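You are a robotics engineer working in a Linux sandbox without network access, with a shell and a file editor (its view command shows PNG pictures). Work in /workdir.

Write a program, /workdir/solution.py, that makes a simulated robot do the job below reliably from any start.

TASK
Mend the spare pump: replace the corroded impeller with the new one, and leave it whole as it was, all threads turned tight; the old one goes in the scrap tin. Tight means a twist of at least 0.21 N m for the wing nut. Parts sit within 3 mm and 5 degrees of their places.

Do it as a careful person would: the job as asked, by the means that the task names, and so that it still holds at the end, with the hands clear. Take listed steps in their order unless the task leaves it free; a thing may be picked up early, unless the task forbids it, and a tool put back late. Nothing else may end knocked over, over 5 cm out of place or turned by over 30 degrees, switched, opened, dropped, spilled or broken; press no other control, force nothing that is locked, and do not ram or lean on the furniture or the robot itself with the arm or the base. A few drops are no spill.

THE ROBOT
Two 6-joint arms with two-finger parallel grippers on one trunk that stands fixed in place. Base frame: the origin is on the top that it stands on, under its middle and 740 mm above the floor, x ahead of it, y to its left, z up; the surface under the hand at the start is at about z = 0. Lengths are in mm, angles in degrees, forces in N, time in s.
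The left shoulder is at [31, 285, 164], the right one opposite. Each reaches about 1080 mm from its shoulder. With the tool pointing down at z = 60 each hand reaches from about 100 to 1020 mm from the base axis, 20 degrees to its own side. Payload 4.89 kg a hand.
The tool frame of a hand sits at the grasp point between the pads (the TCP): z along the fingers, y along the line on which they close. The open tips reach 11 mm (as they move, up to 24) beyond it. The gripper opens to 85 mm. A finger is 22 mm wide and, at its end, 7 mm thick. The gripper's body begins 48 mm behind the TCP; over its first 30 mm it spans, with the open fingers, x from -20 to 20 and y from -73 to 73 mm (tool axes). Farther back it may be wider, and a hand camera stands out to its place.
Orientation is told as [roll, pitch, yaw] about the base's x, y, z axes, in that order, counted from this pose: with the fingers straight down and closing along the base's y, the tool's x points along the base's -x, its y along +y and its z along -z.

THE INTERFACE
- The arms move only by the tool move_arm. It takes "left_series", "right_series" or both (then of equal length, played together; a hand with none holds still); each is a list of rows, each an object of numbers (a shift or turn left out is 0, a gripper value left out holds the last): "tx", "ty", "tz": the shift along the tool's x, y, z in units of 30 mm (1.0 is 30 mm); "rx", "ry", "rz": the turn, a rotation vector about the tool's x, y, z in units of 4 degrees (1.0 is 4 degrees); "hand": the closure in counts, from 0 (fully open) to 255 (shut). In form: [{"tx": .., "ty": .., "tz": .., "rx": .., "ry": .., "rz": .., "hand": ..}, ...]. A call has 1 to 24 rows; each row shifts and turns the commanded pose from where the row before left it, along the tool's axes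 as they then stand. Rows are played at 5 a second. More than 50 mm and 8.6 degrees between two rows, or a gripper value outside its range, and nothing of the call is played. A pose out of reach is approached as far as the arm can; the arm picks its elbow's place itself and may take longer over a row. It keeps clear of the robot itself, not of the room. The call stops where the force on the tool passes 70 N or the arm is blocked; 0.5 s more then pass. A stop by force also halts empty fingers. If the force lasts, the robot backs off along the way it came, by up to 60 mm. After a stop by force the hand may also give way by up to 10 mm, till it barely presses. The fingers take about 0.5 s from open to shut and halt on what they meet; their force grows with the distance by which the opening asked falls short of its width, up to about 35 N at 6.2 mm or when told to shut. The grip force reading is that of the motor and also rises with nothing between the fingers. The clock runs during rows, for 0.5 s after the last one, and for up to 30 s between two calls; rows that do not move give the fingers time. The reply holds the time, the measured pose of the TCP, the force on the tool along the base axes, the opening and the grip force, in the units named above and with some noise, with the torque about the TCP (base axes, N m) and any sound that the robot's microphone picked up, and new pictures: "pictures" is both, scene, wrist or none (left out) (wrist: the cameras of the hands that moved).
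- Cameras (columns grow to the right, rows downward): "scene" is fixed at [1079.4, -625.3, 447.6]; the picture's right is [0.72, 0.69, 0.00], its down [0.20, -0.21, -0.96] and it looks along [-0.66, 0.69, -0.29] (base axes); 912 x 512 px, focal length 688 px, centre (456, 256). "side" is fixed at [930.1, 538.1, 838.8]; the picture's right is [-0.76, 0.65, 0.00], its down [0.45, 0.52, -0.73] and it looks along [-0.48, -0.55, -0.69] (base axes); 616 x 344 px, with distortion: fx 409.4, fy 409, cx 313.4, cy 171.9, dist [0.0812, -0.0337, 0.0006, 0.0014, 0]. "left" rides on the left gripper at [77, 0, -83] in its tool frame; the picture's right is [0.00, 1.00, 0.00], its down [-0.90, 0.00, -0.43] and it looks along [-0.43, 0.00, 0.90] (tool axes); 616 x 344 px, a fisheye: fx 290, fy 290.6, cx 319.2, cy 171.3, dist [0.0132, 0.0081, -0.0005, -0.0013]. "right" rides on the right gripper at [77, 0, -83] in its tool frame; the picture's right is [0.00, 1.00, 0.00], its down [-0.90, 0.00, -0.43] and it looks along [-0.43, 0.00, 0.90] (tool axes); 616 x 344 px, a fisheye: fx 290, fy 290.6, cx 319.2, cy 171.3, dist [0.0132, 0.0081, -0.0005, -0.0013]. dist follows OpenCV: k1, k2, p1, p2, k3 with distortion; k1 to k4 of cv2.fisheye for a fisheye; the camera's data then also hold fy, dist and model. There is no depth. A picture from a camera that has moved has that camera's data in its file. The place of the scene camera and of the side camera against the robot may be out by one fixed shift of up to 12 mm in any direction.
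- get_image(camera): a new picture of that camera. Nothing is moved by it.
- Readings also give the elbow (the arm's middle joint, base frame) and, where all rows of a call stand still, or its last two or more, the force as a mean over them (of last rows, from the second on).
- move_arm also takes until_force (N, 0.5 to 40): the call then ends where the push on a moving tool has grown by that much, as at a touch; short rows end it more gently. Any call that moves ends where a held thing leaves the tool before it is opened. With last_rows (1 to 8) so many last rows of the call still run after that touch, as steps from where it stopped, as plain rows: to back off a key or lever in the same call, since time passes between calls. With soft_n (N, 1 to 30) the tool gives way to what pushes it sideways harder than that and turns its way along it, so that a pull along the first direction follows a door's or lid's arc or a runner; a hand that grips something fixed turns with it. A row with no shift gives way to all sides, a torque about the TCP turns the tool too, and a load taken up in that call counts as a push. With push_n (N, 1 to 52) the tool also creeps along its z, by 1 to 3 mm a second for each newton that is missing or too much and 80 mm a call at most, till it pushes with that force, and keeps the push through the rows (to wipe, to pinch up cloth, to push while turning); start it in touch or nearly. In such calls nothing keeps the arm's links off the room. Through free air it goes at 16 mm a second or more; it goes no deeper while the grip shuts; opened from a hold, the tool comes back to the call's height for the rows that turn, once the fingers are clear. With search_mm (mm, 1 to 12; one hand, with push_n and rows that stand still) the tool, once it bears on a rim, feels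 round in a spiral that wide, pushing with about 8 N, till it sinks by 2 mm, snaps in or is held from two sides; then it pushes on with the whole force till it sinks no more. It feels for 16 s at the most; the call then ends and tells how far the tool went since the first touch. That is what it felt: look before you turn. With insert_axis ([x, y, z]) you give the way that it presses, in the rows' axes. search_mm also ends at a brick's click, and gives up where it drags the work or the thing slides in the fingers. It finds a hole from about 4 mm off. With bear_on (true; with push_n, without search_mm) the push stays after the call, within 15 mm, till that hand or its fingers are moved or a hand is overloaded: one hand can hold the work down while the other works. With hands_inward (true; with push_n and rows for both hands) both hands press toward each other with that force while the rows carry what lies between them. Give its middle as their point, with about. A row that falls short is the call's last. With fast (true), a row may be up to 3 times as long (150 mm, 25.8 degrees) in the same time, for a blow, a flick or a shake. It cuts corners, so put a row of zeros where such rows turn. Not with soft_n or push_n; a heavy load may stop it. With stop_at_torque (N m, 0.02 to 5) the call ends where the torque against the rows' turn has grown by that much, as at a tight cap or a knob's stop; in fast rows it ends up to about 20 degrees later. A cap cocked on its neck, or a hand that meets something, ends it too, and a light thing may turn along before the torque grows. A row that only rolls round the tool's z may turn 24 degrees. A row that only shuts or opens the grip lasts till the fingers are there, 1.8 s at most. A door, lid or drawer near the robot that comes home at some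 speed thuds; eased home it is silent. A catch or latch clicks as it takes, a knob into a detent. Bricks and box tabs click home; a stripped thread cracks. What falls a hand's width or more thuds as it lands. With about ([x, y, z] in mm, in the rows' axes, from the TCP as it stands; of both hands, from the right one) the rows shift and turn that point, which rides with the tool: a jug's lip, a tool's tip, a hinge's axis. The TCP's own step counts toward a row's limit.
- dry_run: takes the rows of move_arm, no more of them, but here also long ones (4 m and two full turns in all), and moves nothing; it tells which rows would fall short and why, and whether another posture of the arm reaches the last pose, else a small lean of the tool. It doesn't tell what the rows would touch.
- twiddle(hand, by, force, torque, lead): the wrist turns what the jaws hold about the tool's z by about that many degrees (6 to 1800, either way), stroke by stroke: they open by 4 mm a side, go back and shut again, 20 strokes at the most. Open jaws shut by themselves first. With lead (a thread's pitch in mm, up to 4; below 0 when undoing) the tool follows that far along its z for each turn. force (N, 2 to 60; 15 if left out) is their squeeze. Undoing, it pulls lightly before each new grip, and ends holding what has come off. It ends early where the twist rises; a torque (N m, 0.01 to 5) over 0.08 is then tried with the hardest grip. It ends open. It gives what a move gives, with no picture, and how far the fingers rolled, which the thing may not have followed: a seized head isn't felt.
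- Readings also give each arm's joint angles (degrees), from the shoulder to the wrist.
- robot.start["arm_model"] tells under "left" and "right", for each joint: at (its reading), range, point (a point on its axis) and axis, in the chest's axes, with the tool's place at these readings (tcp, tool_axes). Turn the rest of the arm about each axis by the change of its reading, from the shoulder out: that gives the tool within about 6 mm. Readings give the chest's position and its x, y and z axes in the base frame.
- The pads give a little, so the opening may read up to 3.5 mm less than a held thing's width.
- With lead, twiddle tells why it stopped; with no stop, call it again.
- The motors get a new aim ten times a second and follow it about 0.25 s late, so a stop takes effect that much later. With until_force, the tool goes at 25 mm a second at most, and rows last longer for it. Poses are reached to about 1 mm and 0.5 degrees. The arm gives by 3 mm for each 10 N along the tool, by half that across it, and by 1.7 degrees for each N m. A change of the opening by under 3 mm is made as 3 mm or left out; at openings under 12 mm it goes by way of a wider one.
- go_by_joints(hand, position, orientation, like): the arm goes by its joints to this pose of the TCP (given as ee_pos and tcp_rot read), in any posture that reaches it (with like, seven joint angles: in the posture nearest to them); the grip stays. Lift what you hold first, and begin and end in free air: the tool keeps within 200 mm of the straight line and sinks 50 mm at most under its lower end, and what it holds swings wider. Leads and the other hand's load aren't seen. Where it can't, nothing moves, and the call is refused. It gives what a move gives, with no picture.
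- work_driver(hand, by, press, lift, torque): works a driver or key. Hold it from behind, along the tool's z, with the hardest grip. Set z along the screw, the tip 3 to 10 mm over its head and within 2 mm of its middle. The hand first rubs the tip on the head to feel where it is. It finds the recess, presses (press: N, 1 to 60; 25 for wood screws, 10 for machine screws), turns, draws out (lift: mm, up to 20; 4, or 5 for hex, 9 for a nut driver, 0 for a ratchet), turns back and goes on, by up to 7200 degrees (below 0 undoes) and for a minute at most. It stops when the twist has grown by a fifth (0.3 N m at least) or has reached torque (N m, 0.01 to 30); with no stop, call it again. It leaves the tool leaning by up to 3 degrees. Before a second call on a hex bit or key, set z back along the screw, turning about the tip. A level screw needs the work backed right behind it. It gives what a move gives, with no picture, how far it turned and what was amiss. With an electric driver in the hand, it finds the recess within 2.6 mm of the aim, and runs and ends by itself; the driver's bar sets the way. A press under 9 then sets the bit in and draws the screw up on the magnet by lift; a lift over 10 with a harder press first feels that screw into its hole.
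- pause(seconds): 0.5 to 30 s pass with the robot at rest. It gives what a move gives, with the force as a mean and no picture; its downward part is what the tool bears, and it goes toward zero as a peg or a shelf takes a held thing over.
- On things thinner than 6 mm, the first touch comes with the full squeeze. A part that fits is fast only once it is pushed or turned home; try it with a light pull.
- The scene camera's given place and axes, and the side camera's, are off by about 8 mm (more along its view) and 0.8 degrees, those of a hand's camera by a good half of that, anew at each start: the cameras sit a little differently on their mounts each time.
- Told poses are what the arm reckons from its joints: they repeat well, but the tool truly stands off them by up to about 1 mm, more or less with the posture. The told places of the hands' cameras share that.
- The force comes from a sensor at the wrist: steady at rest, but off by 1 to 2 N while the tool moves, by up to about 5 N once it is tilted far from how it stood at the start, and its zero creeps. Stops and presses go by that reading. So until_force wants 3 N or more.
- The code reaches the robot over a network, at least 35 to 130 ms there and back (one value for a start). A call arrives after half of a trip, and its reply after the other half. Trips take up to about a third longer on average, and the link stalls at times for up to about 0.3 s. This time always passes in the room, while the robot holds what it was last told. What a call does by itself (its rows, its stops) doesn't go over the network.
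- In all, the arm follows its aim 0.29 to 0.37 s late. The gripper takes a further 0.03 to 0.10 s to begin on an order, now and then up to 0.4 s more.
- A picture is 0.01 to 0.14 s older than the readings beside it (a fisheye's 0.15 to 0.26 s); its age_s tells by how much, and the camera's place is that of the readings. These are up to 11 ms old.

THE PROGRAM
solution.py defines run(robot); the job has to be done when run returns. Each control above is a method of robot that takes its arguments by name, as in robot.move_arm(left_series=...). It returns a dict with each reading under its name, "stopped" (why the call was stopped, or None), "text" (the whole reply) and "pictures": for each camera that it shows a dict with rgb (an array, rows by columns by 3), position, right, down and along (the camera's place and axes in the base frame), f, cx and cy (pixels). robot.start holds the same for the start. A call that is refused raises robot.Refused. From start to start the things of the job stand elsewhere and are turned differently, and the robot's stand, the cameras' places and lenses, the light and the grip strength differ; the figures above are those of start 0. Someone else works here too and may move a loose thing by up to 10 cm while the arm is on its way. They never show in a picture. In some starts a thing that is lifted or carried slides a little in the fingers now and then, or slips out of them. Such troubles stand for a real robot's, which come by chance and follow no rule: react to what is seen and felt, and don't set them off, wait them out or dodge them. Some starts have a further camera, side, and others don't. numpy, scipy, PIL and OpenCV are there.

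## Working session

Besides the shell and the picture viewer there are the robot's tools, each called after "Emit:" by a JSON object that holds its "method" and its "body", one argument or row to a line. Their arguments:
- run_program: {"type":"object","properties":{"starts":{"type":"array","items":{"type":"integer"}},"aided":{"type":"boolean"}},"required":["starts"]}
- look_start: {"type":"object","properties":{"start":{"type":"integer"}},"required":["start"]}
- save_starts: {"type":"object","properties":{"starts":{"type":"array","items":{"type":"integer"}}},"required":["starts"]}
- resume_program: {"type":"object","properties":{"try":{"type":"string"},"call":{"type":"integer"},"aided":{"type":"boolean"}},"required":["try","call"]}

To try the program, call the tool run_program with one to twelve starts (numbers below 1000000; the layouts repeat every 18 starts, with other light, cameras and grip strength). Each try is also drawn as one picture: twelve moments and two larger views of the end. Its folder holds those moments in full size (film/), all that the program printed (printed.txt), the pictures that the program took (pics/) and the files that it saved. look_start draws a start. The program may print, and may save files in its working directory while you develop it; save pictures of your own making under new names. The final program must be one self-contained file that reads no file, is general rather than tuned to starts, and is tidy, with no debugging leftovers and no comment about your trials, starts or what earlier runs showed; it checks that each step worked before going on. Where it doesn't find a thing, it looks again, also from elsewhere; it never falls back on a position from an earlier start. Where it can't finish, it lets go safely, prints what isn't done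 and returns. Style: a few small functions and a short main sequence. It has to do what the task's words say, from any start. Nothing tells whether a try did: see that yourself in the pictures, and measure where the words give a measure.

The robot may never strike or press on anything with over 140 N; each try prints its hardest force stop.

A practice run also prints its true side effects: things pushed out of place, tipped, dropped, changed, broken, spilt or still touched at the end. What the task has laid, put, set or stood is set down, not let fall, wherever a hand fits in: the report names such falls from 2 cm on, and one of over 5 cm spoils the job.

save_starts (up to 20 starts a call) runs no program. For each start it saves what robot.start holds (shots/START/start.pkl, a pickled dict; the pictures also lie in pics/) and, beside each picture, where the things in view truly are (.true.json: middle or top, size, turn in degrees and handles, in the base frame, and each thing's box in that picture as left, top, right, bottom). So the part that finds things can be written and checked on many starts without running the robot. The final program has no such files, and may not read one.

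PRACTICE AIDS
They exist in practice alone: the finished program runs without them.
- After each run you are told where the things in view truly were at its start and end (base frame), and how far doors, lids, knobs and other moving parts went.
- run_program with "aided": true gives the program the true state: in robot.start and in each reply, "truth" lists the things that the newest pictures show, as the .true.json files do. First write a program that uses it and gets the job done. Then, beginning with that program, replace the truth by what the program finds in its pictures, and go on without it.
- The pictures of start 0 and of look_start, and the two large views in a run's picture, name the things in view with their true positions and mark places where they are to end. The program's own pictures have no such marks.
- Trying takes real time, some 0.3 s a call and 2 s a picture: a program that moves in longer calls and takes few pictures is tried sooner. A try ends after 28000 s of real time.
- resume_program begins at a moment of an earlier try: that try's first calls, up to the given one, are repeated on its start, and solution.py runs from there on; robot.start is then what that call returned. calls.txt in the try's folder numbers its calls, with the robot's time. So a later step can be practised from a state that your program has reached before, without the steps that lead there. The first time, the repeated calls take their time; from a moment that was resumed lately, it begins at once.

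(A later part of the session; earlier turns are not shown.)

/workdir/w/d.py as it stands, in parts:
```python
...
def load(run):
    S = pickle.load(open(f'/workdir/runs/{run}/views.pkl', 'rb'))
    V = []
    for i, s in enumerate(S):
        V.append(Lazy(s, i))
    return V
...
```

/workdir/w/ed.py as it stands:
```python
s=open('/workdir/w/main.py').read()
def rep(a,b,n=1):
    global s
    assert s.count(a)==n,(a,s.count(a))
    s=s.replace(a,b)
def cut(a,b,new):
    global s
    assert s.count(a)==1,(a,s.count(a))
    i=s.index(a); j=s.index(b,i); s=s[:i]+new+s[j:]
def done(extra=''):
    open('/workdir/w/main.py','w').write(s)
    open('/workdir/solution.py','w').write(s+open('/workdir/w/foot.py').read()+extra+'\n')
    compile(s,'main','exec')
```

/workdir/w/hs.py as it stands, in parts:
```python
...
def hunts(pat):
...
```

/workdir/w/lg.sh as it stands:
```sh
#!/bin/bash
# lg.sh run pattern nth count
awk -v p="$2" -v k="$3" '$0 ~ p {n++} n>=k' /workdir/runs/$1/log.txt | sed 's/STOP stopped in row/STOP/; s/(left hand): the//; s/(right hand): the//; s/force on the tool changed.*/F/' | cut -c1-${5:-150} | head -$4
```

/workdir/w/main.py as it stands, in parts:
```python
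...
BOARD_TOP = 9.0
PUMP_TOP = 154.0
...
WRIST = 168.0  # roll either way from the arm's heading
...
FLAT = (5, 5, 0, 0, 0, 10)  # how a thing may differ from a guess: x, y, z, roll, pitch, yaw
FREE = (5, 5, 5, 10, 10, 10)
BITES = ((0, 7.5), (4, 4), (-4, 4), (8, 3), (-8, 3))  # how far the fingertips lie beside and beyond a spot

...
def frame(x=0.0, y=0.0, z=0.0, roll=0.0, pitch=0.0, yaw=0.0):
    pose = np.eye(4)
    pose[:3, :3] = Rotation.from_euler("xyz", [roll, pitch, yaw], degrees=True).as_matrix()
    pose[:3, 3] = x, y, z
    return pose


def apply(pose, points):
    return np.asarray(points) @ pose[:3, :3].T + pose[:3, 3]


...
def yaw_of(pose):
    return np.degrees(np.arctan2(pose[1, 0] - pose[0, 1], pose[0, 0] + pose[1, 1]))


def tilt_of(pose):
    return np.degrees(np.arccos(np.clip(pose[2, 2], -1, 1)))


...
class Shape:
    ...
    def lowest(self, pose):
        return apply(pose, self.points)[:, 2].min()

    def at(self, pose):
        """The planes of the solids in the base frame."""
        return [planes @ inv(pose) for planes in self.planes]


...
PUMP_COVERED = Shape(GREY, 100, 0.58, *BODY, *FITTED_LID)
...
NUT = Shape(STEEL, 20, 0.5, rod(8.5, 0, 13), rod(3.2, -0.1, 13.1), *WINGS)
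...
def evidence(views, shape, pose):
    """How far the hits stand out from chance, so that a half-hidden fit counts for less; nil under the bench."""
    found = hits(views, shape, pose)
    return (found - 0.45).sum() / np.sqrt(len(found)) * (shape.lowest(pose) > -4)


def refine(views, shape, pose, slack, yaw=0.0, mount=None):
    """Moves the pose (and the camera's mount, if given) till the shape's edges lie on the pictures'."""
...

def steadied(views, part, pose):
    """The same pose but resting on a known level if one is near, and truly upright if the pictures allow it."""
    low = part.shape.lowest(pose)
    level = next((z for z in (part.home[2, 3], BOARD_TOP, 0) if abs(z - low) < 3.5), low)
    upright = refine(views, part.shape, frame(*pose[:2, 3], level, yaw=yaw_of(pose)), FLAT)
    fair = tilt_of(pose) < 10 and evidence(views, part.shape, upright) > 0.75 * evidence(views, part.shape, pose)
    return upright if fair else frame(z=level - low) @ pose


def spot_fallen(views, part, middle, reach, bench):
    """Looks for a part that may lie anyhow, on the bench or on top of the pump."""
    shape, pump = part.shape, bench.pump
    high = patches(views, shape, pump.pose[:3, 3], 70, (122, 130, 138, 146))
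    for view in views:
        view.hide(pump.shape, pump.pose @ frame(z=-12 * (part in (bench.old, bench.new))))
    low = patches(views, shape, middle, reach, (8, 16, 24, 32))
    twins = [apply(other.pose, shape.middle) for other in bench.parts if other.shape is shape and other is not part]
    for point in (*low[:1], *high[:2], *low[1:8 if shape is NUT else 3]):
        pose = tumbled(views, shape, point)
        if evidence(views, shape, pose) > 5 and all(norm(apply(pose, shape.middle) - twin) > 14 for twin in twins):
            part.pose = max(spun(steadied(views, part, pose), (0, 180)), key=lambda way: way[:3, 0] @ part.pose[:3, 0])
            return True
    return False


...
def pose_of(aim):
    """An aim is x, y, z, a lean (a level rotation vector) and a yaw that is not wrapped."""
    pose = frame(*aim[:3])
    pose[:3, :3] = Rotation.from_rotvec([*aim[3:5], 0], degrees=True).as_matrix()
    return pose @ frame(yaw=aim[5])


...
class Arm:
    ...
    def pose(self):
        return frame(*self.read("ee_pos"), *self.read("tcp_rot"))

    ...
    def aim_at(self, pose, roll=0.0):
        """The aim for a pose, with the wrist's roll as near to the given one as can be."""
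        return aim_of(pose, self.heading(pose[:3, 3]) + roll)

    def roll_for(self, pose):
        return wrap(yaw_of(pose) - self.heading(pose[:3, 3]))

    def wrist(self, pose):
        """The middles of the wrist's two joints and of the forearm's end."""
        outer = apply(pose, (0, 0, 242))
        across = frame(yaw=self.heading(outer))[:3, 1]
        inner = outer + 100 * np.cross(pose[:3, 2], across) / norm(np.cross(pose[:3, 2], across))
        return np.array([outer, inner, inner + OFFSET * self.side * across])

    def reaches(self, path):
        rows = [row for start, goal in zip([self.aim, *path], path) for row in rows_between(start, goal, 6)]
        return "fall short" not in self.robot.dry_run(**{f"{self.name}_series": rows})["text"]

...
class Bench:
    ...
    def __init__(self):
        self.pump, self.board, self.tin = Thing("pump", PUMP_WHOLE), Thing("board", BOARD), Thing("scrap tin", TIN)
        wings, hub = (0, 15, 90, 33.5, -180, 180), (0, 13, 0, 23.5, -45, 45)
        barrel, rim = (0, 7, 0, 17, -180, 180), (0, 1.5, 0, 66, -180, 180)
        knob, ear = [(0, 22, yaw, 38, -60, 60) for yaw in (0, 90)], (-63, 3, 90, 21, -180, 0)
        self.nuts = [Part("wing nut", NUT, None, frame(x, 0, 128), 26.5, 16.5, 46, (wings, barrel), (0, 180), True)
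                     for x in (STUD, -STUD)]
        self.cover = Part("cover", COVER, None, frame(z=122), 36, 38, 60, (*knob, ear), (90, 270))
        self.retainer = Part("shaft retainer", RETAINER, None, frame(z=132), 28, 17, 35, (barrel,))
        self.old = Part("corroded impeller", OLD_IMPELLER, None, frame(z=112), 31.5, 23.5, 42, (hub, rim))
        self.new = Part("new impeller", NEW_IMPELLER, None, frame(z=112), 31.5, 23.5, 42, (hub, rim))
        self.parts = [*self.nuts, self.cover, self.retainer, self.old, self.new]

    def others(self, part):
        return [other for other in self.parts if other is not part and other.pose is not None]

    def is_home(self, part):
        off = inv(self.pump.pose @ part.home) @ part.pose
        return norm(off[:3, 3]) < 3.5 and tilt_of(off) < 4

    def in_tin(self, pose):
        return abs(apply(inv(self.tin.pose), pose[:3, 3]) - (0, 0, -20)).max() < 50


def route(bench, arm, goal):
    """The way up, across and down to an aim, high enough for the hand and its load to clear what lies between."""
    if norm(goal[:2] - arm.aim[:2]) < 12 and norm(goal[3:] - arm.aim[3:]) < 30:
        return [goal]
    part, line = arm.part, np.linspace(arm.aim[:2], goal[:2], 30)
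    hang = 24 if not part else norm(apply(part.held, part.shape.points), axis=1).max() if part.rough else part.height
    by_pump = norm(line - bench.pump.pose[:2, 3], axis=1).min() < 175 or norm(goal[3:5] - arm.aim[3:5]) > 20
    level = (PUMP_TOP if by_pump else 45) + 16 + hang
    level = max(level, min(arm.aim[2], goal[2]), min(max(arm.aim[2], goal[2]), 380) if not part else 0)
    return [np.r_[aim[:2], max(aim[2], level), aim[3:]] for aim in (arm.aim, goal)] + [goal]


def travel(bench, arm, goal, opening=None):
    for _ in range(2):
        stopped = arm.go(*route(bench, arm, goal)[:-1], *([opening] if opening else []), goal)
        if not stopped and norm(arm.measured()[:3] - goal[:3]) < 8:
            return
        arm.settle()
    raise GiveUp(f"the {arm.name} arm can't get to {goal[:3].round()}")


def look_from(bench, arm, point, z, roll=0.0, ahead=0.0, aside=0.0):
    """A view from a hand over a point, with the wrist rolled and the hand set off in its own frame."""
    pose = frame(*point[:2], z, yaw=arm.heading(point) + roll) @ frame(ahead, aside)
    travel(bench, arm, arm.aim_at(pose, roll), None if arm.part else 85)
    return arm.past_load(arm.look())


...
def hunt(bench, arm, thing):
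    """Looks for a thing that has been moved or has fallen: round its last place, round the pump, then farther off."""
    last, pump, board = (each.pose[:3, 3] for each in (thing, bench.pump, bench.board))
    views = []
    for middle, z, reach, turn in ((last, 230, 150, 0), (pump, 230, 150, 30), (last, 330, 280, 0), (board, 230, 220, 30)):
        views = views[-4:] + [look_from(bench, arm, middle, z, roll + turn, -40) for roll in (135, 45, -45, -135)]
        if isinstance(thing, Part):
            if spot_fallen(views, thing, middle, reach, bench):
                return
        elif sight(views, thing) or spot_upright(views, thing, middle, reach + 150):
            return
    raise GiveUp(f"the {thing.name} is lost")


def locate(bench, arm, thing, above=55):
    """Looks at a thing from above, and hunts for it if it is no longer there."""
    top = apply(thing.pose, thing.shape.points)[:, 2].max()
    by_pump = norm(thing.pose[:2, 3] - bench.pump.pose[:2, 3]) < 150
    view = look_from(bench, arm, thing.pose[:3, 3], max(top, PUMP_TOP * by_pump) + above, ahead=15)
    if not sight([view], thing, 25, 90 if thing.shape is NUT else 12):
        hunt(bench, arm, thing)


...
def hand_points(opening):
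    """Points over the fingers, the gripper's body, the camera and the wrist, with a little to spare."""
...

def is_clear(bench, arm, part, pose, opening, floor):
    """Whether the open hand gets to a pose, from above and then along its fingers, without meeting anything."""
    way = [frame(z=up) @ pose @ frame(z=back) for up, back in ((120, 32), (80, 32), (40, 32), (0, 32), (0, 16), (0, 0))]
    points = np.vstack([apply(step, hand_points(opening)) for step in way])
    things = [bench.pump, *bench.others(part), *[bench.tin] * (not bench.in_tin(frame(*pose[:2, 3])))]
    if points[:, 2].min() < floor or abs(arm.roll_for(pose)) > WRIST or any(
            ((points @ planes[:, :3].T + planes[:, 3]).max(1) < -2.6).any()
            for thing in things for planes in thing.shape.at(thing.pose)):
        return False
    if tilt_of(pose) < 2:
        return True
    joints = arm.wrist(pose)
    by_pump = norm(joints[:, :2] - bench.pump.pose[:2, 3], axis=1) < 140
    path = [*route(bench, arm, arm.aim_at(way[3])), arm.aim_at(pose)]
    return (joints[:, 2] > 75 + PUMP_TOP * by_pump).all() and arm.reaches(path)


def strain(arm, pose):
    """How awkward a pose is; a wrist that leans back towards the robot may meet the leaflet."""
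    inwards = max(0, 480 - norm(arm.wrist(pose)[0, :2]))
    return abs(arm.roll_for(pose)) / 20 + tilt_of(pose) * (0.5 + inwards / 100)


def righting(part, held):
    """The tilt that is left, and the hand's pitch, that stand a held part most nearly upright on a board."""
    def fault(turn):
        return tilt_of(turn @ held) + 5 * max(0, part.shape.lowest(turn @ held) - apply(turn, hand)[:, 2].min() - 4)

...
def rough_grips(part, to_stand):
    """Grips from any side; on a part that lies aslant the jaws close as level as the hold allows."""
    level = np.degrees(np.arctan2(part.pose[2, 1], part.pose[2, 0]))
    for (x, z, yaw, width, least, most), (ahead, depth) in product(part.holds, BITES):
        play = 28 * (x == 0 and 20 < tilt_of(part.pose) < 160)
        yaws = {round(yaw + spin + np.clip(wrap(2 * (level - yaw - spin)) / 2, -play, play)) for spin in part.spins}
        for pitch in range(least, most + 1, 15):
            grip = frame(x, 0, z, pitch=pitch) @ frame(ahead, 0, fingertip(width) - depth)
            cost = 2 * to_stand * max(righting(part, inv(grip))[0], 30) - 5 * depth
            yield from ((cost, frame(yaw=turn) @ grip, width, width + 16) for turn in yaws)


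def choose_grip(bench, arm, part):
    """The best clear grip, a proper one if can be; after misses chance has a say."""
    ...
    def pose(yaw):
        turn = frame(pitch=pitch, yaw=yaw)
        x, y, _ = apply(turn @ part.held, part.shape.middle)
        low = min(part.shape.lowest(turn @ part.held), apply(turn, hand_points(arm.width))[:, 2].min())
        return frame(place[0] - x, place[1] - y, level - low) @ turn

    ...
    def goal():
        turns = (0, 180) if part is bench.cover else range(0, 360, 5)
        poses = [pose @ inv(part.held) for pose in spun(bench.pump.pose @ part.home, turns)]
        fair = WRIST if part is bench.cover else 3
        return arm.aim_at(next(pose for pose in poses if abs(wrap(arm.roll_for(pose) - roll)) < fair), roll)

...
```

```bash
cd /workdir/w && ./lg.sh 025_start7 '>> scrap' 2 22 170; python3 - <<'E'
from ed import *
cut("def steadied(","def spot_fallen(",'''def steadied(views, part, pose):
    """The pose, or rather one that rests on a known level or stands upright there, if that fits nearly as well."""
    low = part.shape.lowest(pose)
    level = min((part.home[2, 3], BOARD_TOP, 0), key=lambda z: abs(z - low))
    ways = [(1, pose), (1.15, frame(z=level - low) @ pose)]
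    ways += [(1.35, frame(*pose[:2, 3], z, yaw=yaw_of(pose))) for z in (level, pose[2, 3]) if tilt_of(pose) < 12]
    fits = [(trust, refine(views, part.shape, way, FLAT)) for trust, way in ways]
    return max(fits, key=lambda fit: fit[0] * evidence(views, part.shape, fit[1]))[1]


''')
rep("(1.35, frame(*pose[:2, 3], z, yaw=yaw_of(pose))) for z in (level, pose[2, 3]) if","(trust, frame(*pose[:2, 3], z, yaw=yaw_of(pose)))\n             for trust, z in ((1.2, pose[2, 3]), (1.4, level)) if")
cut("def route(","def travel(",'''def route(bench, arm, goal):
    """The way up, across and down to an aim, high enough for the hand and its load to clear what lies between."""
    if norm(goal[:2] - arm.aim[:2]) < 12 and norm(goal[3:] - arm.aim[3:]) < 30:
        return [goal]
    part, line = arm.part, np.linspace(arm.aim[:2], goal[:2], 30)
    hang = 24 if not part else norm(apply(part.held, part.shape.points), axis=1).max() if part.rough else part.height
    level = (PUMP_TOP if bench.by_pump(line) or norm([goal[3:5], arm.aim[3:5]]) > 10 else 45) + 16 + hang
    level = max(level, min(arm.aim[2], goal[2]), min(max(arm.aim[2], goal[2]), 380) if not part else 0)
    return [np.r_[aim[:2], max(aim[2], level), 0, 0, aim[5]] for aim in (arm.aim, goal)] + [goal]


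''')
rep('''    def is_home(self, part):''','''    def by_pump(self, points, within=175):
        return norm(np.array(points)[..., :2] - self.pump.pose[:2, 3], axis=-1).min() < within

    def is_home(self, part):''')
rep('''    by_pump = norm(thing.pose[:2, 3] - bench.pump.pose[:2, 3]) < 150
    view = look_from(bench, arm, thing.pose[:3, 3], max(top, PUMP_TOP * by_pump) + above, ahead=15)''','''    top = max(top, PUMP_TOP * bench.by_pump(thing.pose[:3, 3], 150))
    view = look_from(bench, arm, thing.pose[:3, 3], top + above, ahead=15)''')
rep('''    views = []
    for middle, z, reach, turn in ((last, 230, 150, 0), (pump''','''    views, near = [], 230 if bench.by_pump(last) else 130
    for middle, z, reach, turn in ((last, near, 150, 0), (pump''')
cut("def is_clear(","def strain(",'''def is_clear(bench, arm, part, pose, opening, floor):
    """Whether the open hand gets to a pose, from above and then along its fingers, without meeting anything."""
    path = [arm.aim, *route(bench, arm, arm.aim_at(pose @ frame(z=32))), arm.aim_at(pose)]
    way = [*np.linspace(*path[-3:-1], 7), *np.linspace(*path[-2:], 3)]
    points = np.vstack([apply(pose_of(aim), hand_points(opening)) for aim in way])
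    things = [bench.pump, *bench.others(part), *[bench.tin] * (not bench.in_tin(frame(*pose[:2, 3])))]
    if points[:, 2].min() < floor or abs(arm.roll_for(pose)) > WRIST or any(
            ((points @ planes[:, :3].T + planes[:, 3]).max(1) < -2.6).any()
            for thing in things for planes in thing.shape.at(thing.pose)):
        return False
    return tilt_of(pose) < 2 or (all(joint[2] > 75 + PUMP_TOP * bench.by_pump(joint, 140) for joint in arm.wrist(pose))
                                 and arm.reaches(path))


''')
rep("for start, goal in zip([self.aim, *path], path) for row","for start, goal in zip(path, path[1:]) for row")
rep("tilt_of(turn @ held) + 5 * max(0, part.shape.lowest(turn @ held) - apply(turn, hand)[:, 2].min() - 4)","tilt_of(turn @ held) + 12 * max(0, part.shape.lowest(turn @ held) - apply(turn, hand)[:, 2].min() - 1)")
rep("BITES = ((0, 7.5), (4, 4),","BITES = ((0, 7.5), (0, 3), (4, 4),")
rep("barrel, rim = (0, 7, 0, 17, -180, 180), (0, 1.5, 0, 66, -180, 180)","barrel, rim = [(0, z, 0, 17, -180, 180) for z in (7, 2.5)], (0, 1.5, 0, 66, -180, 180)")
rep("(wings, barrel)","(wings, barrel[0])")
rep("(barrel,))","barrel)")
done('')
E
cat > tg4.py <<'E'
from ev import *
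import pickle
class R:
    start=pickle.load(open('/workdir/shots/0/start.pkl','rb'))
    def dry_run(s,**k): return {'text':'ok'}
arm=Arm(R(),'left')
h=next(hunts('025_start9')); b=h['bench']; b.pump.shape=PUMP_COVERED
def show(part,pose):
    part.pose=pose; t=time.time()
    try:
        g,w,o=choose_grip(b,arm,part); fl,pi=righting(part,inv(g)); turn=frame(pitch=pi)
        held=inv(g); held[:3,:3]=held[:3,:3]
        print(part.name,P(part.pose),'rough',part.rough,'hand',P(part.pose@g),'phi',round(tilt_of(g)),w,'| pitch',pi,'left',round(tilt_of(turn@held)),'drop',(part.shape.lowest(turn@held)-apply(turn,hand_points(w))[:,2].min()).round(1),'tip',apply(part.pose@g,hand_points(o))[:,2].min().round(1),f'{time.time()-t:.1f}s')
    except GiveUp as e: print(part.name,P(part.pose),e,f'{time.time()-t:.1f}s')
    part.pose=None
show(h['thing'],frame(469,45,9,yaw=-46))
b.new.pose=None
for part,tilts in ((b.retainer,(90,180)),(h['thing'],(122,180)),(b.new,(180,)),(b.cover,(180,))):
  for t in tilts:
    for yaw in (10,130,250):
        p=frame(480,300,0,roll=t,yaw=yaw); show(part,frame(z=9-part.shape.lowest(p))@p)
E
python3 tg4.py
```

```text
>> scrap right corroded impeller
#542 1092s r 16 p 471.7 -237.5 182.0 r 0.0 0.0 6.6 F -0.3 1.1 -2.4 T 0.02 w 22.0 
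#544 LOOK 97 471.8 -237.2 182.2 impeller 469 -237 159 y161 t30 | tin 457 -244 16 y78 t0
   match TIN [97] q 1.11 [456.2 -244.1 0.0 y76.1 t0.0] 0.2s
>> lower right
#545 1095s r 4 p 457.9 -243.4 90.5 r 0.0 -0.1 6.7 F -0.6 1.7 -2.2 T 0.02 w 22.0 
#546 1098s r 13 p 457.8 -243.5 51.9 r 0.0 -0.1 6.7 F -0.5 1.2 0.8 T 0.02 w 22.0 STOP 12  F
#547 1099s r 1 p 457.8 -243.5 51.9 r 0.0 -0.1 6.7 F -0.1 1.7 -0.3 T 0.02 w 41.8 
#548 1100s r 1 p 457.8 -243.5 84.8 r 0.0 -0.2 6.7 F -0.6 1.5 -1.3 T 0.0 w 41.8 
#550 LOOK 98 457.8 -243.5 84.4 impeller 456 -243 14 y164 t0 | tin 457 -244 16 y78 t0
   match OLD_IMPELLER [98] q 1.20 [456.5 -243.1 4.0 y120.5 t0.0] 0.2s
#551 1105s r 14 p 336.9 -281.8 580.3 r 0.3 -0.1 0.7 F -0.4 1.3 -0.9 T 0.0 w 41.8 
>> move left new impeller
#552 1110s l 17 p 421.3 313.2 83.6 r 0.1 0.0 4.3 F -0.2 -0.3 -0.7 T 0.0 w 85.3 
#554 LOOK 99 421.4 313.2 83.9 impeller 406 312 19 y-159 t0 | retainer 472 299 17 y-151 t0 | nut 399 243 20 y-99 t0
   match NEW_IMPELLER [99] q 1.24 [406.0 311.6 9.0 y-6.7 t0.0] 0.2s
>> pick left new impeller
#555 1113s l 4 p 407.2 311.3 72.0 r 0.1 -0.1 8.5 F 0.2 0.1 0.0 T -0.01 w 42.1 
#557 LOOK 100 407.0 311.3 72.4 impeller 406 312 19 y-159 t0 | retainer 472 299 17 y-151 t0 | nut 399 243 20 y-99 t0
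   match NEW_IMPELLER [100] q 1.23 [406.2 311.6 9.0 y-6.3 t0.0] 0.1s
#558 1116s l 1 p 407.1 311.3 64.6 r 0.1 -0.1 8.5 F 0.1 -1.6 0.5 T 0.01 w 42.1 
#559 1117s l 5 p 407.0 311.4 40.6 r 0.1 -0.1 8.5 F -0.4 -0.6 -0.2 T 0.01 w 42.1 
wing nut [469.0 45.0 9.0 y-46.0 t0.0] the wing nut lies where the hand can't take it 3.7s
shaft retainer [480.0 300.0 17.3 y10.0 t90.0] rough True hand [481.9 289.2 36.8 y100.0 t0.0] phi 90 17 | pitch 60 left 30 drop -2.1 tip 13.3 0.9s
shaft retainer [480.0 300.0 17.3 y130.0 t90.0] rough True hand [488.4 307.1 36.8 y-140.0 t0.0] phi 90 17 | pitch 60 left 30 drop -2.1 tip 13.3 1.0s
shaft retainer [480.0 300.0 17.3 y-110.0 t90.0] rough True hand [469.7 303.8 36.8 y-20.0 t0.0] phi 90 17 | pitch 60 left 30 drop -2.1 tip 13.3 1.0s
shaft retainer [480.0 300.0 23.4 y0.0 t180.0] rough True hand [497.7 298.5 31.1 y-5.0 t60.0] phi 120 17 | pitch -40 left 80 drop 0.8 tip 9.9 2.7s
shaft retainer [480.0 300.0 23.4 y0.0 t180.0] rough True hand [497.7 298.5 31.1 y-5.0 t60.0] phi 120 17 | pitch -40 left 80 drop 0.8 tip 9.9 2.6s
shaft retainer [480.0 300.0 23.4 y0.0 t180.0] rough True hand [497.7 298.5 31.1 y-5.0 t60.0] phi 120 17 | pitch -40 left 80 drop 0.8 tip 9.9 2.6s
wing nut [480.0 300.0 23.0 y10.0 t122.0] rough True hand [482.9 283.5 36.7 y100.0 t32.0] phi 90 33.5 | pitch 60 left 30 drop 0.7 tip 11.6 0.7s
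wing nut [480.0 300.0 23.0 y130.0 t122.0] rough True hand [492.9 310.8 36.7 y-140.0 t32.0] phi 90 33.5 | pitch 60 left 30 drop 0.7 tip 11.6 0.7s
wing nut [480.0 300.0 23.0 y-110.0 t122.0] rough True hand [464.2 305.7 36.7 y-20.0 t32.0] phi 90 33.5 | pitch 60 left 30 drop 0.7 tip 11.6 0.7s
wing nut [480.0 300.0 31.0 y0.0 t180.0] rough True hand [493.6 302.4 32.0 y10.0 t60.0] phi 120 17 | pitch -40 left 80 drop -2.7 tip 10.7 0.8s
wing nut [480.0 300.0 31.0 y0.0 t180.0] rough True hand [488.9 289.4 32.0 y-50.0 t60.0] phi 120 17 | pitch -40 left 80 drop -2.7 tip 10.7 0.9s
wing nut [480.0 300.0 31.0 y0.0 t180.0] rough True hand [484.7 313.0 32.0 y70.0 t60.0] phi 120 17 | pitch -40 left 80 drop -2.7 tip 10.7 0.7s
new impeller [480.0 300.0 29.1 y0.0 t180.0] rough True hand [489.5 299.2 33.1 y-5.0 t60.0] phi 120 66 | pitch -45 left 75 drop -8.3 tip 17.7 1.3s
new impeller [480.0 300.0 29.1 y0.0 t180.0] rough True hand [489.5 299.2 33.1 y-5.0 t60.0] phi 120 66 | pitch -45 left 75 drop -8.3 tip 17.7 1.3s
new impeller [480.0 300.0 29.1 y0.0 t180.0] rough True hand [489.5 299.2 33.1 y-5.0 t60.0] phi 120 66 | pitch -45 left 75 drop -8.3 tip 17.7 1.3s
cover [480.0 300.0 41.0 y0.0 t180.0] rough True hand [555.7 313.3 46.0 y10.0 t60.0] phi 120 21 | pitch -60 left 60 drop -64.1 tip 24.7 0.4s
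cover [480.0 300.0 41.0 y0.0 t180.0] rough True hand [529.4 241.1 46.0 y-50.0 t60.0] phi 120 21 | pitch -60 left 60 drop -64.1 tip 24.7 0.4s
cover [480.0 300.0 41.0 y0.0 t180.0] rough True hand [506.3 372.2 46.0 y70.0 t60.0] phi 120 21 | pitch -60 left 60 drop -64.1 tip 24.7 0.4s
```

```bash
cd /workdir/w && python3 - <<'E'
from ed import *
rep("""        return tilt_of(turn @ held) + 12 * max(0, part.shape.lowest(turn @ held) - apply(turn, hand)[:, 2].min() - 1)
""","""        fall = part.shape.lowest(turn @ held) - apply(turn, hand)[:, 2].min()
        return tilt_of(turn @ held) + 12 * max(0, fall - part.shape.size / 15)
""")
rep("""            yield from ((cost, frame(yaw=turn) @ grip, width, width + 16) for turn in yaws)
""","""            for turn, spare in product(yaws, (16, 7)):
                yield cost - 2 * spare, frame(yaw=turn) @ grip, width, width + spare
""")
done('')
E
cat > tg5.py <<'E'
from ev import *
import pickle
class R:
    start=pickle.load(open('/workdir/shots/0/start.pkl','rb'))
    def dry_run(s,**k): return {'text':'ok'}
arm=Arm(R(),'left')
h=next(hunts('025_start9')); b=h['bench']; b.pump.shape=PUMP_COVERED; b.new.pose=None
rng=np.random.default_rng(0)
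def one(k):
    rng=np.random.default_rng(k); part=[h['thing'],h['thing'],b.retainer,b.retainer][k%4]
    while True:
        a,r=rng.uniform(0,6.28),rng.uniform(61,85); xy=r*np.cos(a),r*np.sin(a)
        lie=(0,0) if k%2==0 else (90,23) if part.shape is NUT else (90,0)
        p=frame(*xy,0,roll=lie[0],yaw=rng.uniform(0,360))@frame(*-part.shape.middle,yaw=lie[1]); p=frame(z=8.2-part.shape.lowest(p))@p
        pts=apply(p,part.shape.points)
        if max(map(abs,xy))<70 and not any(((pts@pl[:,:3].T+pl[:,3]).max(1)<0).any() for pl in PUMP_COVERED.planes): break
    part.pose=b.pump.pose@p; t=time.time()
    try: g,w,o=choose_grip(b,arm,part); s=f'tilt {tilt_of(part.pose@g):.0f} phi {tilt_of(g):.0f} w {w} {o}'
    except GiveUp: s='NONE'
    part.pose=None
    return f'{part.name} {f(xy,0)} r{r:.0f} t{lie[0]} axis-az {np.degrees(np.arctan2(p[1,2],p[0,2])-a)%360:.0f} {s} {time.time()-t:.0f}s'
with Pool(2) as p:
    for l in p.imap(one,range(40)): print(l,flush=True)
E
python3 tg4.py | head -1; python3 tg5.py | sort
```

```text
wing nut [469.0 45.0 9.0 y-46.0 t0.0] the wing nut lies where the hand can't take it 7.8s
shaft retainer -14 -68 r69 t90 axis-az 176 tilt 30 phi 120 w 17 33 16s
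shaft retainer -22 -65 r69 t90 axis-az 63 NONE 33s
shaft retainer -38 61 r72 t90 axis-az 125 tilt 45 phi 135 w 17 24 25s
shaft retainer -42 -59 r73 t0 axis-az 126 tilt 15 phi 15 w 17 33 7s
shaft retainer -44 49 r66 t0 axis-az 228 tilt 45 phi 45 w 17 33 14s
shaft retainer -5 68 r68 t0 axis-az 266 tilt 30 phi 30 w 17 33 46s
shaft retainer -58 -58 r83 t90 axis-az 324 tilt 30 phi 60 w 17 33 2s
shaft retainer -63 46 r78 t0 axis-az 216 tilt 30 phi 30 w 17 33 11s
shaft retainer -67 -16 r69 t0 axis-az 166 tilt 30 phi 30 w 17 33 11s
shaft retainer -67 -44 r80 t0 axis-az 147 tilt 15 phi 15 w 17 33 9s
shaft retainer -67 4 r67 t0 axis-az 183 tilt 15 phi 15 w 17 33 8s
shaft retainer -67 6 r67 t0 axis-az 185 tilt 15 phi 15 w 17 33 8s
shaft retainer 34 -61 r70 t0 axis-az 61 tilt 15 phi 15 w 17 33 9s
shaft retainer 39 54 r66 t90 axis-az 194 tilt 15 phi 105 w 17 33 30s
shaft retainer 50 53 r73 t90 axis-az 80 NONE 45s
shaft retainer 51 -36 r63 t90 axis-az 187 tilt 15 phi 105 w 17 33 14s
shaft retainer 57 34 r67 t90 axis-az 168 tilt 15 phi 105 w 17 33 17s
shaft retainer 58 50 r77 t90 axis-az 176 tilt 15 phi 105 w 17 33 17s
shaft retainer 63 -18 r66 t0 axis-az 16 tilt 15 phi 15 w 17 33 12s
shaft retainer 64 25 r68 t90 axis-az 147 tilt 15 phi 105 w 17 33 23s
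wing nut -20 -66 r69 t90 axis-az 179 tilt 15 phi 105 w 33.5 49.5 2s
wing nut -34 62 r71 t0 axis-az 241 tilt 30 phi 30 w 33.5 49.5 1s
wing nut -48 64 r80 t90 axis-az 196 tilt 15 phi 105 w 33.5 49.5 2s
wing nut -62 -49 r79 t0 axis-az 142 tilt 30 phi 30 w 17 33 2s
wing nut -65 -29 r71 t0 axis-az 156 tilt 15 phi 15 w 17 33 2s
wing nut -65 27 r70 t0 axis-az 202 tilt 60 phi 60 w 33.5 49.5 2s
wing nut -70 26 r75 t90 axis-az 77 NONE 3s
wing nut 30 63 r69 t0 axis-az 295 tilt 30 phi 30 w 17 33 5s
wing nut 30 64 r71 t0 axis-az 295 tilt 0 phi 0 w 33.5 49.5 1s
wing nut 36 -54 r65 t90 axis-az 167 tilt 15 phi 105 w 33.5 49.5 4s
wing nut 39 -59 r70 t90 axis-az 144 NONE 4s
wing nut 40 63 r75 t0 axis-az 302 tilt 15 phi 15 w 33.5 49.5 1s
wing nut 46 -50 r68 t90 axis-az 174 tilt 15 phi 105 w 33.5 49.5 4s
wing nut 49 -66 r82 t0 axis-az 53 tilt 15 phi 15 w 17 33 1s
wing nut 54 -61 r82 t90 axis-az 251 NONE 6s
wing nut 65 -22 r68 t90 axis-az 81 NONE 6s
wing nut 65 40 r76 t90 axis-az 231 NONE 5s
wing nut 69 -26 r73 t0 axis-az 21 tilt 15 phi 15 w 17 33 1s
wing nut 69 49 r85 t0 axis-az 324 tilt 15 phi 15 w 17 33 4s
wing nut 70 23 r73 t90 axis-az 79 NONE 3s
```

```bash
cd /workdir/w && python3 -c "
from ed import *
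done('_DROP.update(nut=0.4, cover=0.5, retainer=0.5, impeller=0.6, edge=1, most=1)')"
```

```text
(no output)
```

Emit:
{"method": "run_program", "body": {
  "starts": [5,7,8,10,12,14,16,17],
  "aided": true
}}

```text
start 5: the program ran to its end; ended at 1075 s after 530 calls; force stops 0; side effects: none; picture: runs/026_start5/film.png
truly, at the start (base frame, mm): pump motor middle [415.0, 23.0, 71.0], turned 79.0 degrees; new impeller middle [411.0, 276.0, 19.0], turned 137.0 degrees; pump cover middle [415.0, 23.0, 138.0], turned 79.0 degrees; wing nut middle [427.0, 82.0, 139.0], turned 79.0 degrees; wing nut middle [403.0, -36.0, 139.0], turned 79.0 degrees; spare scrap top [484.0, -213.0, 4.0], turned 83.0 degrees; scrap tin middle [484.0, -213.0, 16.0], turned 83.0 degrees; pump board middle [464.0, 320.0, 5.0], turned 94.0 degrees
truly, at the end (base frame, mm): pump motor middle [409.0, 20.0, 71.0], turned 79.0 degrees; new impeller middle [409.0, 20.0, 122.0], turned 100.0 degrees; pump cover middle [409.0, 19.0, 138.0], turned 79.0 degrees; wing nut middle [420.0, 78.0, 139.0], turned 20.0 degrees; wing nut middle [398.0, -39.0, 139.0], turned 20.0 degrees; corroded impeller middle [480.0, -215.0, 14.0], turned 78.0 degrees; spare scrap top [484.0, -213.0, 4.0], turned 83.0 degrees
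Again: the shaft retainer slipped out.
Again: the fingers met something over the shaft retainer.
Again: the corroded impeller slipped out.
Again: the cover slipped out.
The pump is mended.

start 7: the program ran to its end; ended at 1078 s after 516 calls; force stops 0; side effects: none; picture: runs/026_start7/film.png
truly, at the start (base frame, mm): pump motor middle [481.0, -18.0, 71.0], turned 81.0 degrees; new impeller middle [406.0, 312.0, 19.0], turned -159.0 degrees; pump cover middle [481.0, -18.0, 138.0], turned 81.0 degrees; wing nut middle [490.0, 41.0, 139.0], turned 81.0 degrees; wing nut middle [471.0, -78.0, 139.0], turned 81.0 degrees; spare scrap top [459.0, -238.0, 4.0], turned 76.0 degrees; scrap tin middle [459.0, -238.0, 16.0], turned 76.0 degrees; spare pump leaflet middle [207.0, -5.0, 133.0], turned 86.0 degrees
truly, at the end (base frame, mm): pump motor middle [481.0, -12.0, 71.0], turned 81.0 degrees; new impeller middle [480.0, -12.0, 122.0], turned 159.0 degrees; pump cover middle [481.0, -12.0, 138.0], turned 82.0 degrees; wing nut middle [490.0, 48.0, 139.0], turned 25.0 degrees; wing nut middle [472.0, -71.0, 139.0], turned -163.0 degrees; corroded impeller middle [451.0, -236.0, 14.0], turned 46.0 degrees; spare scrap top [459.0, -238.0, 4.0], turned 76.0 degrees
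Again: the shaft retainer slipped out.
Again: the corroded impeller slipped out.
Again: the cover slipped out.
The pump is mended.

start 8: the program ran to its end; ended at 2081 s after 964 calls; force stops 0; side effects: none; picture: runs/026_start8/film.png
truly, at the start (base frame, mm): pump motor middle [503.0, -26.0, 71.0], turned 70.0 degrees; new impeller middle [573.0, 179.0, 19.0], turned -64.0 degrees; pump cover middle [503.0, -26.0, 138.0], turned 70.0 degrees; wing nut middle [524.0, 30.0, 139.0], turned 70.0 degrees; wing nut middle [482.0, -82.0, 139.0], turned 70.0 degrees; spare scrap top [564.0, -235.0, 4.0], turned 95.0 degrees; scrap tin middle [564.0, -235.0, 16.0], turned 95.0 degrees; pump board middle [540.0, 305.0, 5.0], turned 85.0 degrees; spare pump leaflet middle [214.0, -81.0, 133.0], turned 79.0 degrees
truly, at the end (base frame, mm): pump motor middle [506.0, -26.0, 71.0], turned 70.0 degrees; new impeller middle [506.0, -26.0, 122.0], turned -88.0 degrees; pump cover middle [506.0, -26.0, 138.0], turned 70.0 degrees; wing nut middle [527.0, 30.0, 139.0], turned -155.0 degrees; wing nut middle [428.0, -104.0, 8.0], turned -174.0 degrees; corroded impeller middle [561.0, -235.0, 14.0], turned 45.0 degrees; spare scrap top [564.0, -235.0, 4.0], turned 95.0 degrees
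Again: the cover slipped out.
Again: the shaft retainer slipped out.
Again: the jaws did not close on the shaft retainer.
Again: the corroded impeller slipped out.
Again: the new impeller slipped out.
Again: the wing nut slipped out.
Again: the jaws did not close on the wing nut.
Again: the fingers met something over the wing nut.
Again: the fingers met something over the wing nut.
Again: the jaws did not close on the wing nut.
Again: the wing nut slipped out.
Again: the wing nut won't catch the thread.
Again: the wing nut is not where it was.
Again: the wing nut slipped out.
Again: the jaws did not close on the wing nut.
Again: the jaws did not close on the wing nut.
Again: the jaws did not close on the wing nut.
Stopped: the wing nut keeps getting away. Not done: close pump.

start 10: the program ran to its end; ended at 15 s after 11 calls; force stops 0; side effects: none; picture: runs/026_start10/film.png
truly, at the start (base frame, mm): pump motor middle [522.0, -44.0, 71.0], turned 115.0 degrees; new impeller middle [419.0, 296.0, 19.0], turned -118.0 degrees; pump cover middle [522.0, -44.0, 138.0], turned 115.0 degrees; wing nut middle [497.0, 11.0, 139.0], turned 115.0 degrees; wing nut middle [547.0, -98.0, 139.0], turned 115.0 degrees; spare scrap top [555.0, -245.0, 4.0], turned 87.0 degrees; pump board middle [577.0, 233.0, 5.0], turned 97.0 degrees; scrap tin middle [555.0, -245.0, 16.0], turned 87.0 degrees; spare pump leaflet middle [269.0, -10.0, 133.0], turned 94.0 degrees
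truly, at the end (base frame, mm): pump motor middle [522.0, -44.0, 71.0], turned 115.0 degrees; new impeller middle [419.0, 296.0, 19.0], turned -118.0 degrees; pump cover middle [522.0, -44.0, 138.0], turned 115.0 degrees; wing nut middle [497.0, 11.0, 139.0], turned 115.0 degrees; wing nut middle [547.0, -98.0, 139.0], turned 115.0 degrees; spare scrap top [555.0, -245.0, 4.0], turned 87.0 degrees; spare pump leaflet middle [269.0, -10.0, 133.0], turned 94.0 degrees; scrap tin middle [555.0, -245.0, 16.0], turned 87.0 degrees; pump board middle [577.0, 233.0, 5.0], turned 97.0 degrees
*k)
                ~~^^^^^^^^^
  File "solution.py", line 643, in calibrate
    hunt(bench, arm, pump)
    ~~~~^^^^^^^^^^^^^^^^^^
  File "solution.py", line 1178, in w
    try: return fn(*a, **k)
                ~~^^^^^^^^^
  File "solution.py", line 680, in hunt
    last, pump, board = (each.pose[:3, 3] for each in (thing, bench.pump, bench.board))
    ^^^^^^^^^^^^^^^^^
  File "solution.py", line 680, in <genexpr>
    last, pump, board = (each.pose[:3, 3] for each in (thing, bench.pump, bench.board))
                         ~~~~~~~~~^^^^^^^
TypeError: 'NoneType' object is not subscriptable

start 12: the program ran to its end; ended at 2005 s after 811 calls; force stops 0; side effects: none; picture: runs/026_start12/film.png
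truly, at the start (base frame, mm): pump motor middle [526.0, -95.0, 71.0], turned 81.0 degrees; new impeller middle [493.0, 320.0, 19.0], turned 108.0 degrees; pump cover middle [526.0, -95.0, 138.0], turned 81.0 degrees; wing nut middle [535.0, -36.0, 139.0], turned 81.0 degrees; wing nut middle [517.0, -154.0, 139.0], turned 81.0 degrees; spare scrap top [485.0, -326.0, 4.0], turned 84.0 degrees; scrap tin middle [485.0, -326.0, 16.0], turned 84.0 degrees; pump board middle [528.0, 199.0, 5.0], turned 101.0 degrees
truly, at the end (base frame, mm): pump motor middle [525.0, -96.0, 71.0], turned 81.0 degrees; new impeller middle [525.0, -95.0, 122.0], turned 71.0 degrees; pump cover middle [526.0, -96.0, 138.0], turned -99.0 degrees; wing nut middle [534.0, -37.0, 139.0], turned 22.0 degrees; wing nut middle [508.0, 36.0, 10.0], turned 174.0 degrees; corroded impeller middle [484.0, -325.0, 14.0], turned 106.0 degrees; spare scrap top [485.0, -326.0, 4.0], turned 84.0 degrees
Again: the cover slipped out.
Again: the shaft retainer slipped out.
Again: the new impeller slipped out.
Again: the wing nut slipped out.
Again: the fingers met something over the wing nut.
Again: the fingers met something over the wing nut.
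Again: the fingers met something over the wing nut.
Again: the jaws did not close on the wing nut.
Again: the fingers met something over the wing nut.
Again: the fingers met something over the wing nut.
Again: the jaws did not close on the wing nut.
Again: the fingers met something over the wing nut.
Stopped: the wing nut keeps getting away. Not done: close pump.

start 14: the program ran to its end; ended at 650 s after 228 calls; force stops 0; side effects: none; picture: runs/026_start14/film.png
truly, at the start (base frame, mm): pump motor middle [549.0, -7.0, 71.0], turned 142.0 degrees; new impeller middle [538.0, 214.0, 19.0], turned -150.0 degrees; pump cover middle [549.0, -7.0, 138.0], turned 142.0 degrees; wing nut middle [501.0, 30.0, 139.0], turned 142.0 degrees; wing nut middle [596.0, -44.0, 139.0], turned 142.0 degrees; spare scrap top [490.0, -240.0, 4.0], turned 54.0 degrees; pump board middle [522.0, 292.0, 5.0], turned 93.0 degrees; scrap tin middle [490.0, -240.0, 16.0], turned 54.0 degrees
truly, at the end (base frame, mm): pump motor middle [548.0, -7.0, 71.0], turned 142.0 degrees; new impeller middle [538.0, 214.0, 19.0], turned -150.0 degrees; pump cover middle [550.0, -6.0, 138.0], turned 142.0 degrees; wing nut middle [409.0, 176.0, 20.0], turned -32.0 degrees; wing nut middle [510.0, 37.0, -652.0], turned -40.0 degrees; spare scrap top [490.0, -240.0, 4.0], turned 54.0 degrees
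Again: the wing nut slipped out.
Again: the jaws did not close on the wing nut.
Again: the jaws did not close on the wing nut.
Stopped: the wing nut is lost. Not done: open pump, scrap old impeller, fit new impeller, close pump.

start 16: the program ran to its end; ended at 793 s after 290 calls; force stops 2, the hardest at 70 N; side effects: none; picture: runs/026_start16/film.png
truly, at the start (base frame, mm): pump motor middle [457.0, -47.0, 71.0], turned 83.0 degrees; new impeller middle [583.0, 181.0, 19.0], turned -117.0 degrees; pump cover middle [458.0, -47.0, 138.0], turned 83.0 degrees; wing nut middle [465.0, 13.0, 139.0], turned 83.0 degrees; wing nut middle [450.0, -106.0, 139.0], turned 83.0 degrees; spare scrap top [463.0, -250.0, 4.0], turned 55.0 degrees; scrap tin middle [463.0, -250.0, 16.0], turned 55.0 degrees; pump board middle [529.0, 241.0, 5.0], turned 99.0 degrees; spare pump leaflet middle [207.0, 35.0, 133.0], turned 93.0 degrees
truly, at the end (base frame, mm): pump motor middle [457.0, -48.0, 71.0], turned 84.0 degrees; new impeller middle [583.0, 181.0, 19.0], turned -117.0 degrees; pump cover middle [458.0, -48.0, 138.0], turned 84.0 degrees; wing nut middle [427.0, 132.0, 20.0], turned -100.0 degrees; wing nut middle [441.0, 45.0, 8.0], turned 37.0 degrees; spare scrap top [463.0, -250.0, 4.0], turned 55.0 degrees
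Again: the wing nut slipped out.
Again: the jaws did not close on the wing nut.
Again: the fingers met something over the wing nut.
Again: the fingers met something over the wing nut.
Again: the jaws did not close on the wing nut.
Again: the jaws did not close on the wing nut.
Again: the fingers met something over the wing nut.
Stopped: the left arm can't get to [439.  50.  55.]. Not done: open pump, scrap old impeller, fit new impeller, close pump.

start 17: the program ran to its end; ended at 1276 s after 564 calls; force stops 0; side effects: none; picture: runs/026_start17/film.png
truly, at the start (base frame, mm): pump motor middle [424.0, 37.0, 71.0], turned 103.0 degrees; new impeller middle [123.0, 150.0, 19.0], turned -57.0 degrees; pump cover middle [424.0, 37.0, 138.0], turned 103.0 degrees; wing nut middle [411.0, 95.0, 139.0], turned 103.0 degrees; wing nut middle [438.0, -21.0, 139.0], turned 103.0 degrees; spare scrap top [581.0, -169.0, 4.0], turned 169.0 degrees; scrap tin middle [581.0, -169.0, 16.0], turned 169.0 degrees; spare pump leaflet middle [163.0, -219.0, 133.0], turned 134.0 degrees
truly, at the end (base frame, mm): pump motor middle [425.0, 37.0, 71.0], turned 103.0 degrees; new impeller middle [425.0, 37.0, 122.0], turned -38.0 degrees; pump cover middle [425.0, 37.0, 138.0], turned 103.0 degrees; wing nut middle [411.0, 96.0, 139.0], turned 17.0 degrees; wing nut middle [438.0, -21.0, 139.0], turned -163.0 degrees; corroded impeller middle [579.0, -170.0, 14.0], turned 80.0 degrees; spare scrap top [581.0, -169.0, 4.0], turned 169.0 degrees
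Again: the wing nut slipped out.
Again: the fingers met something over the shaft retainer.
Again: the fingers met something over the shaft retainer.
Again: the cover slipped out.
The pump is mended.
```

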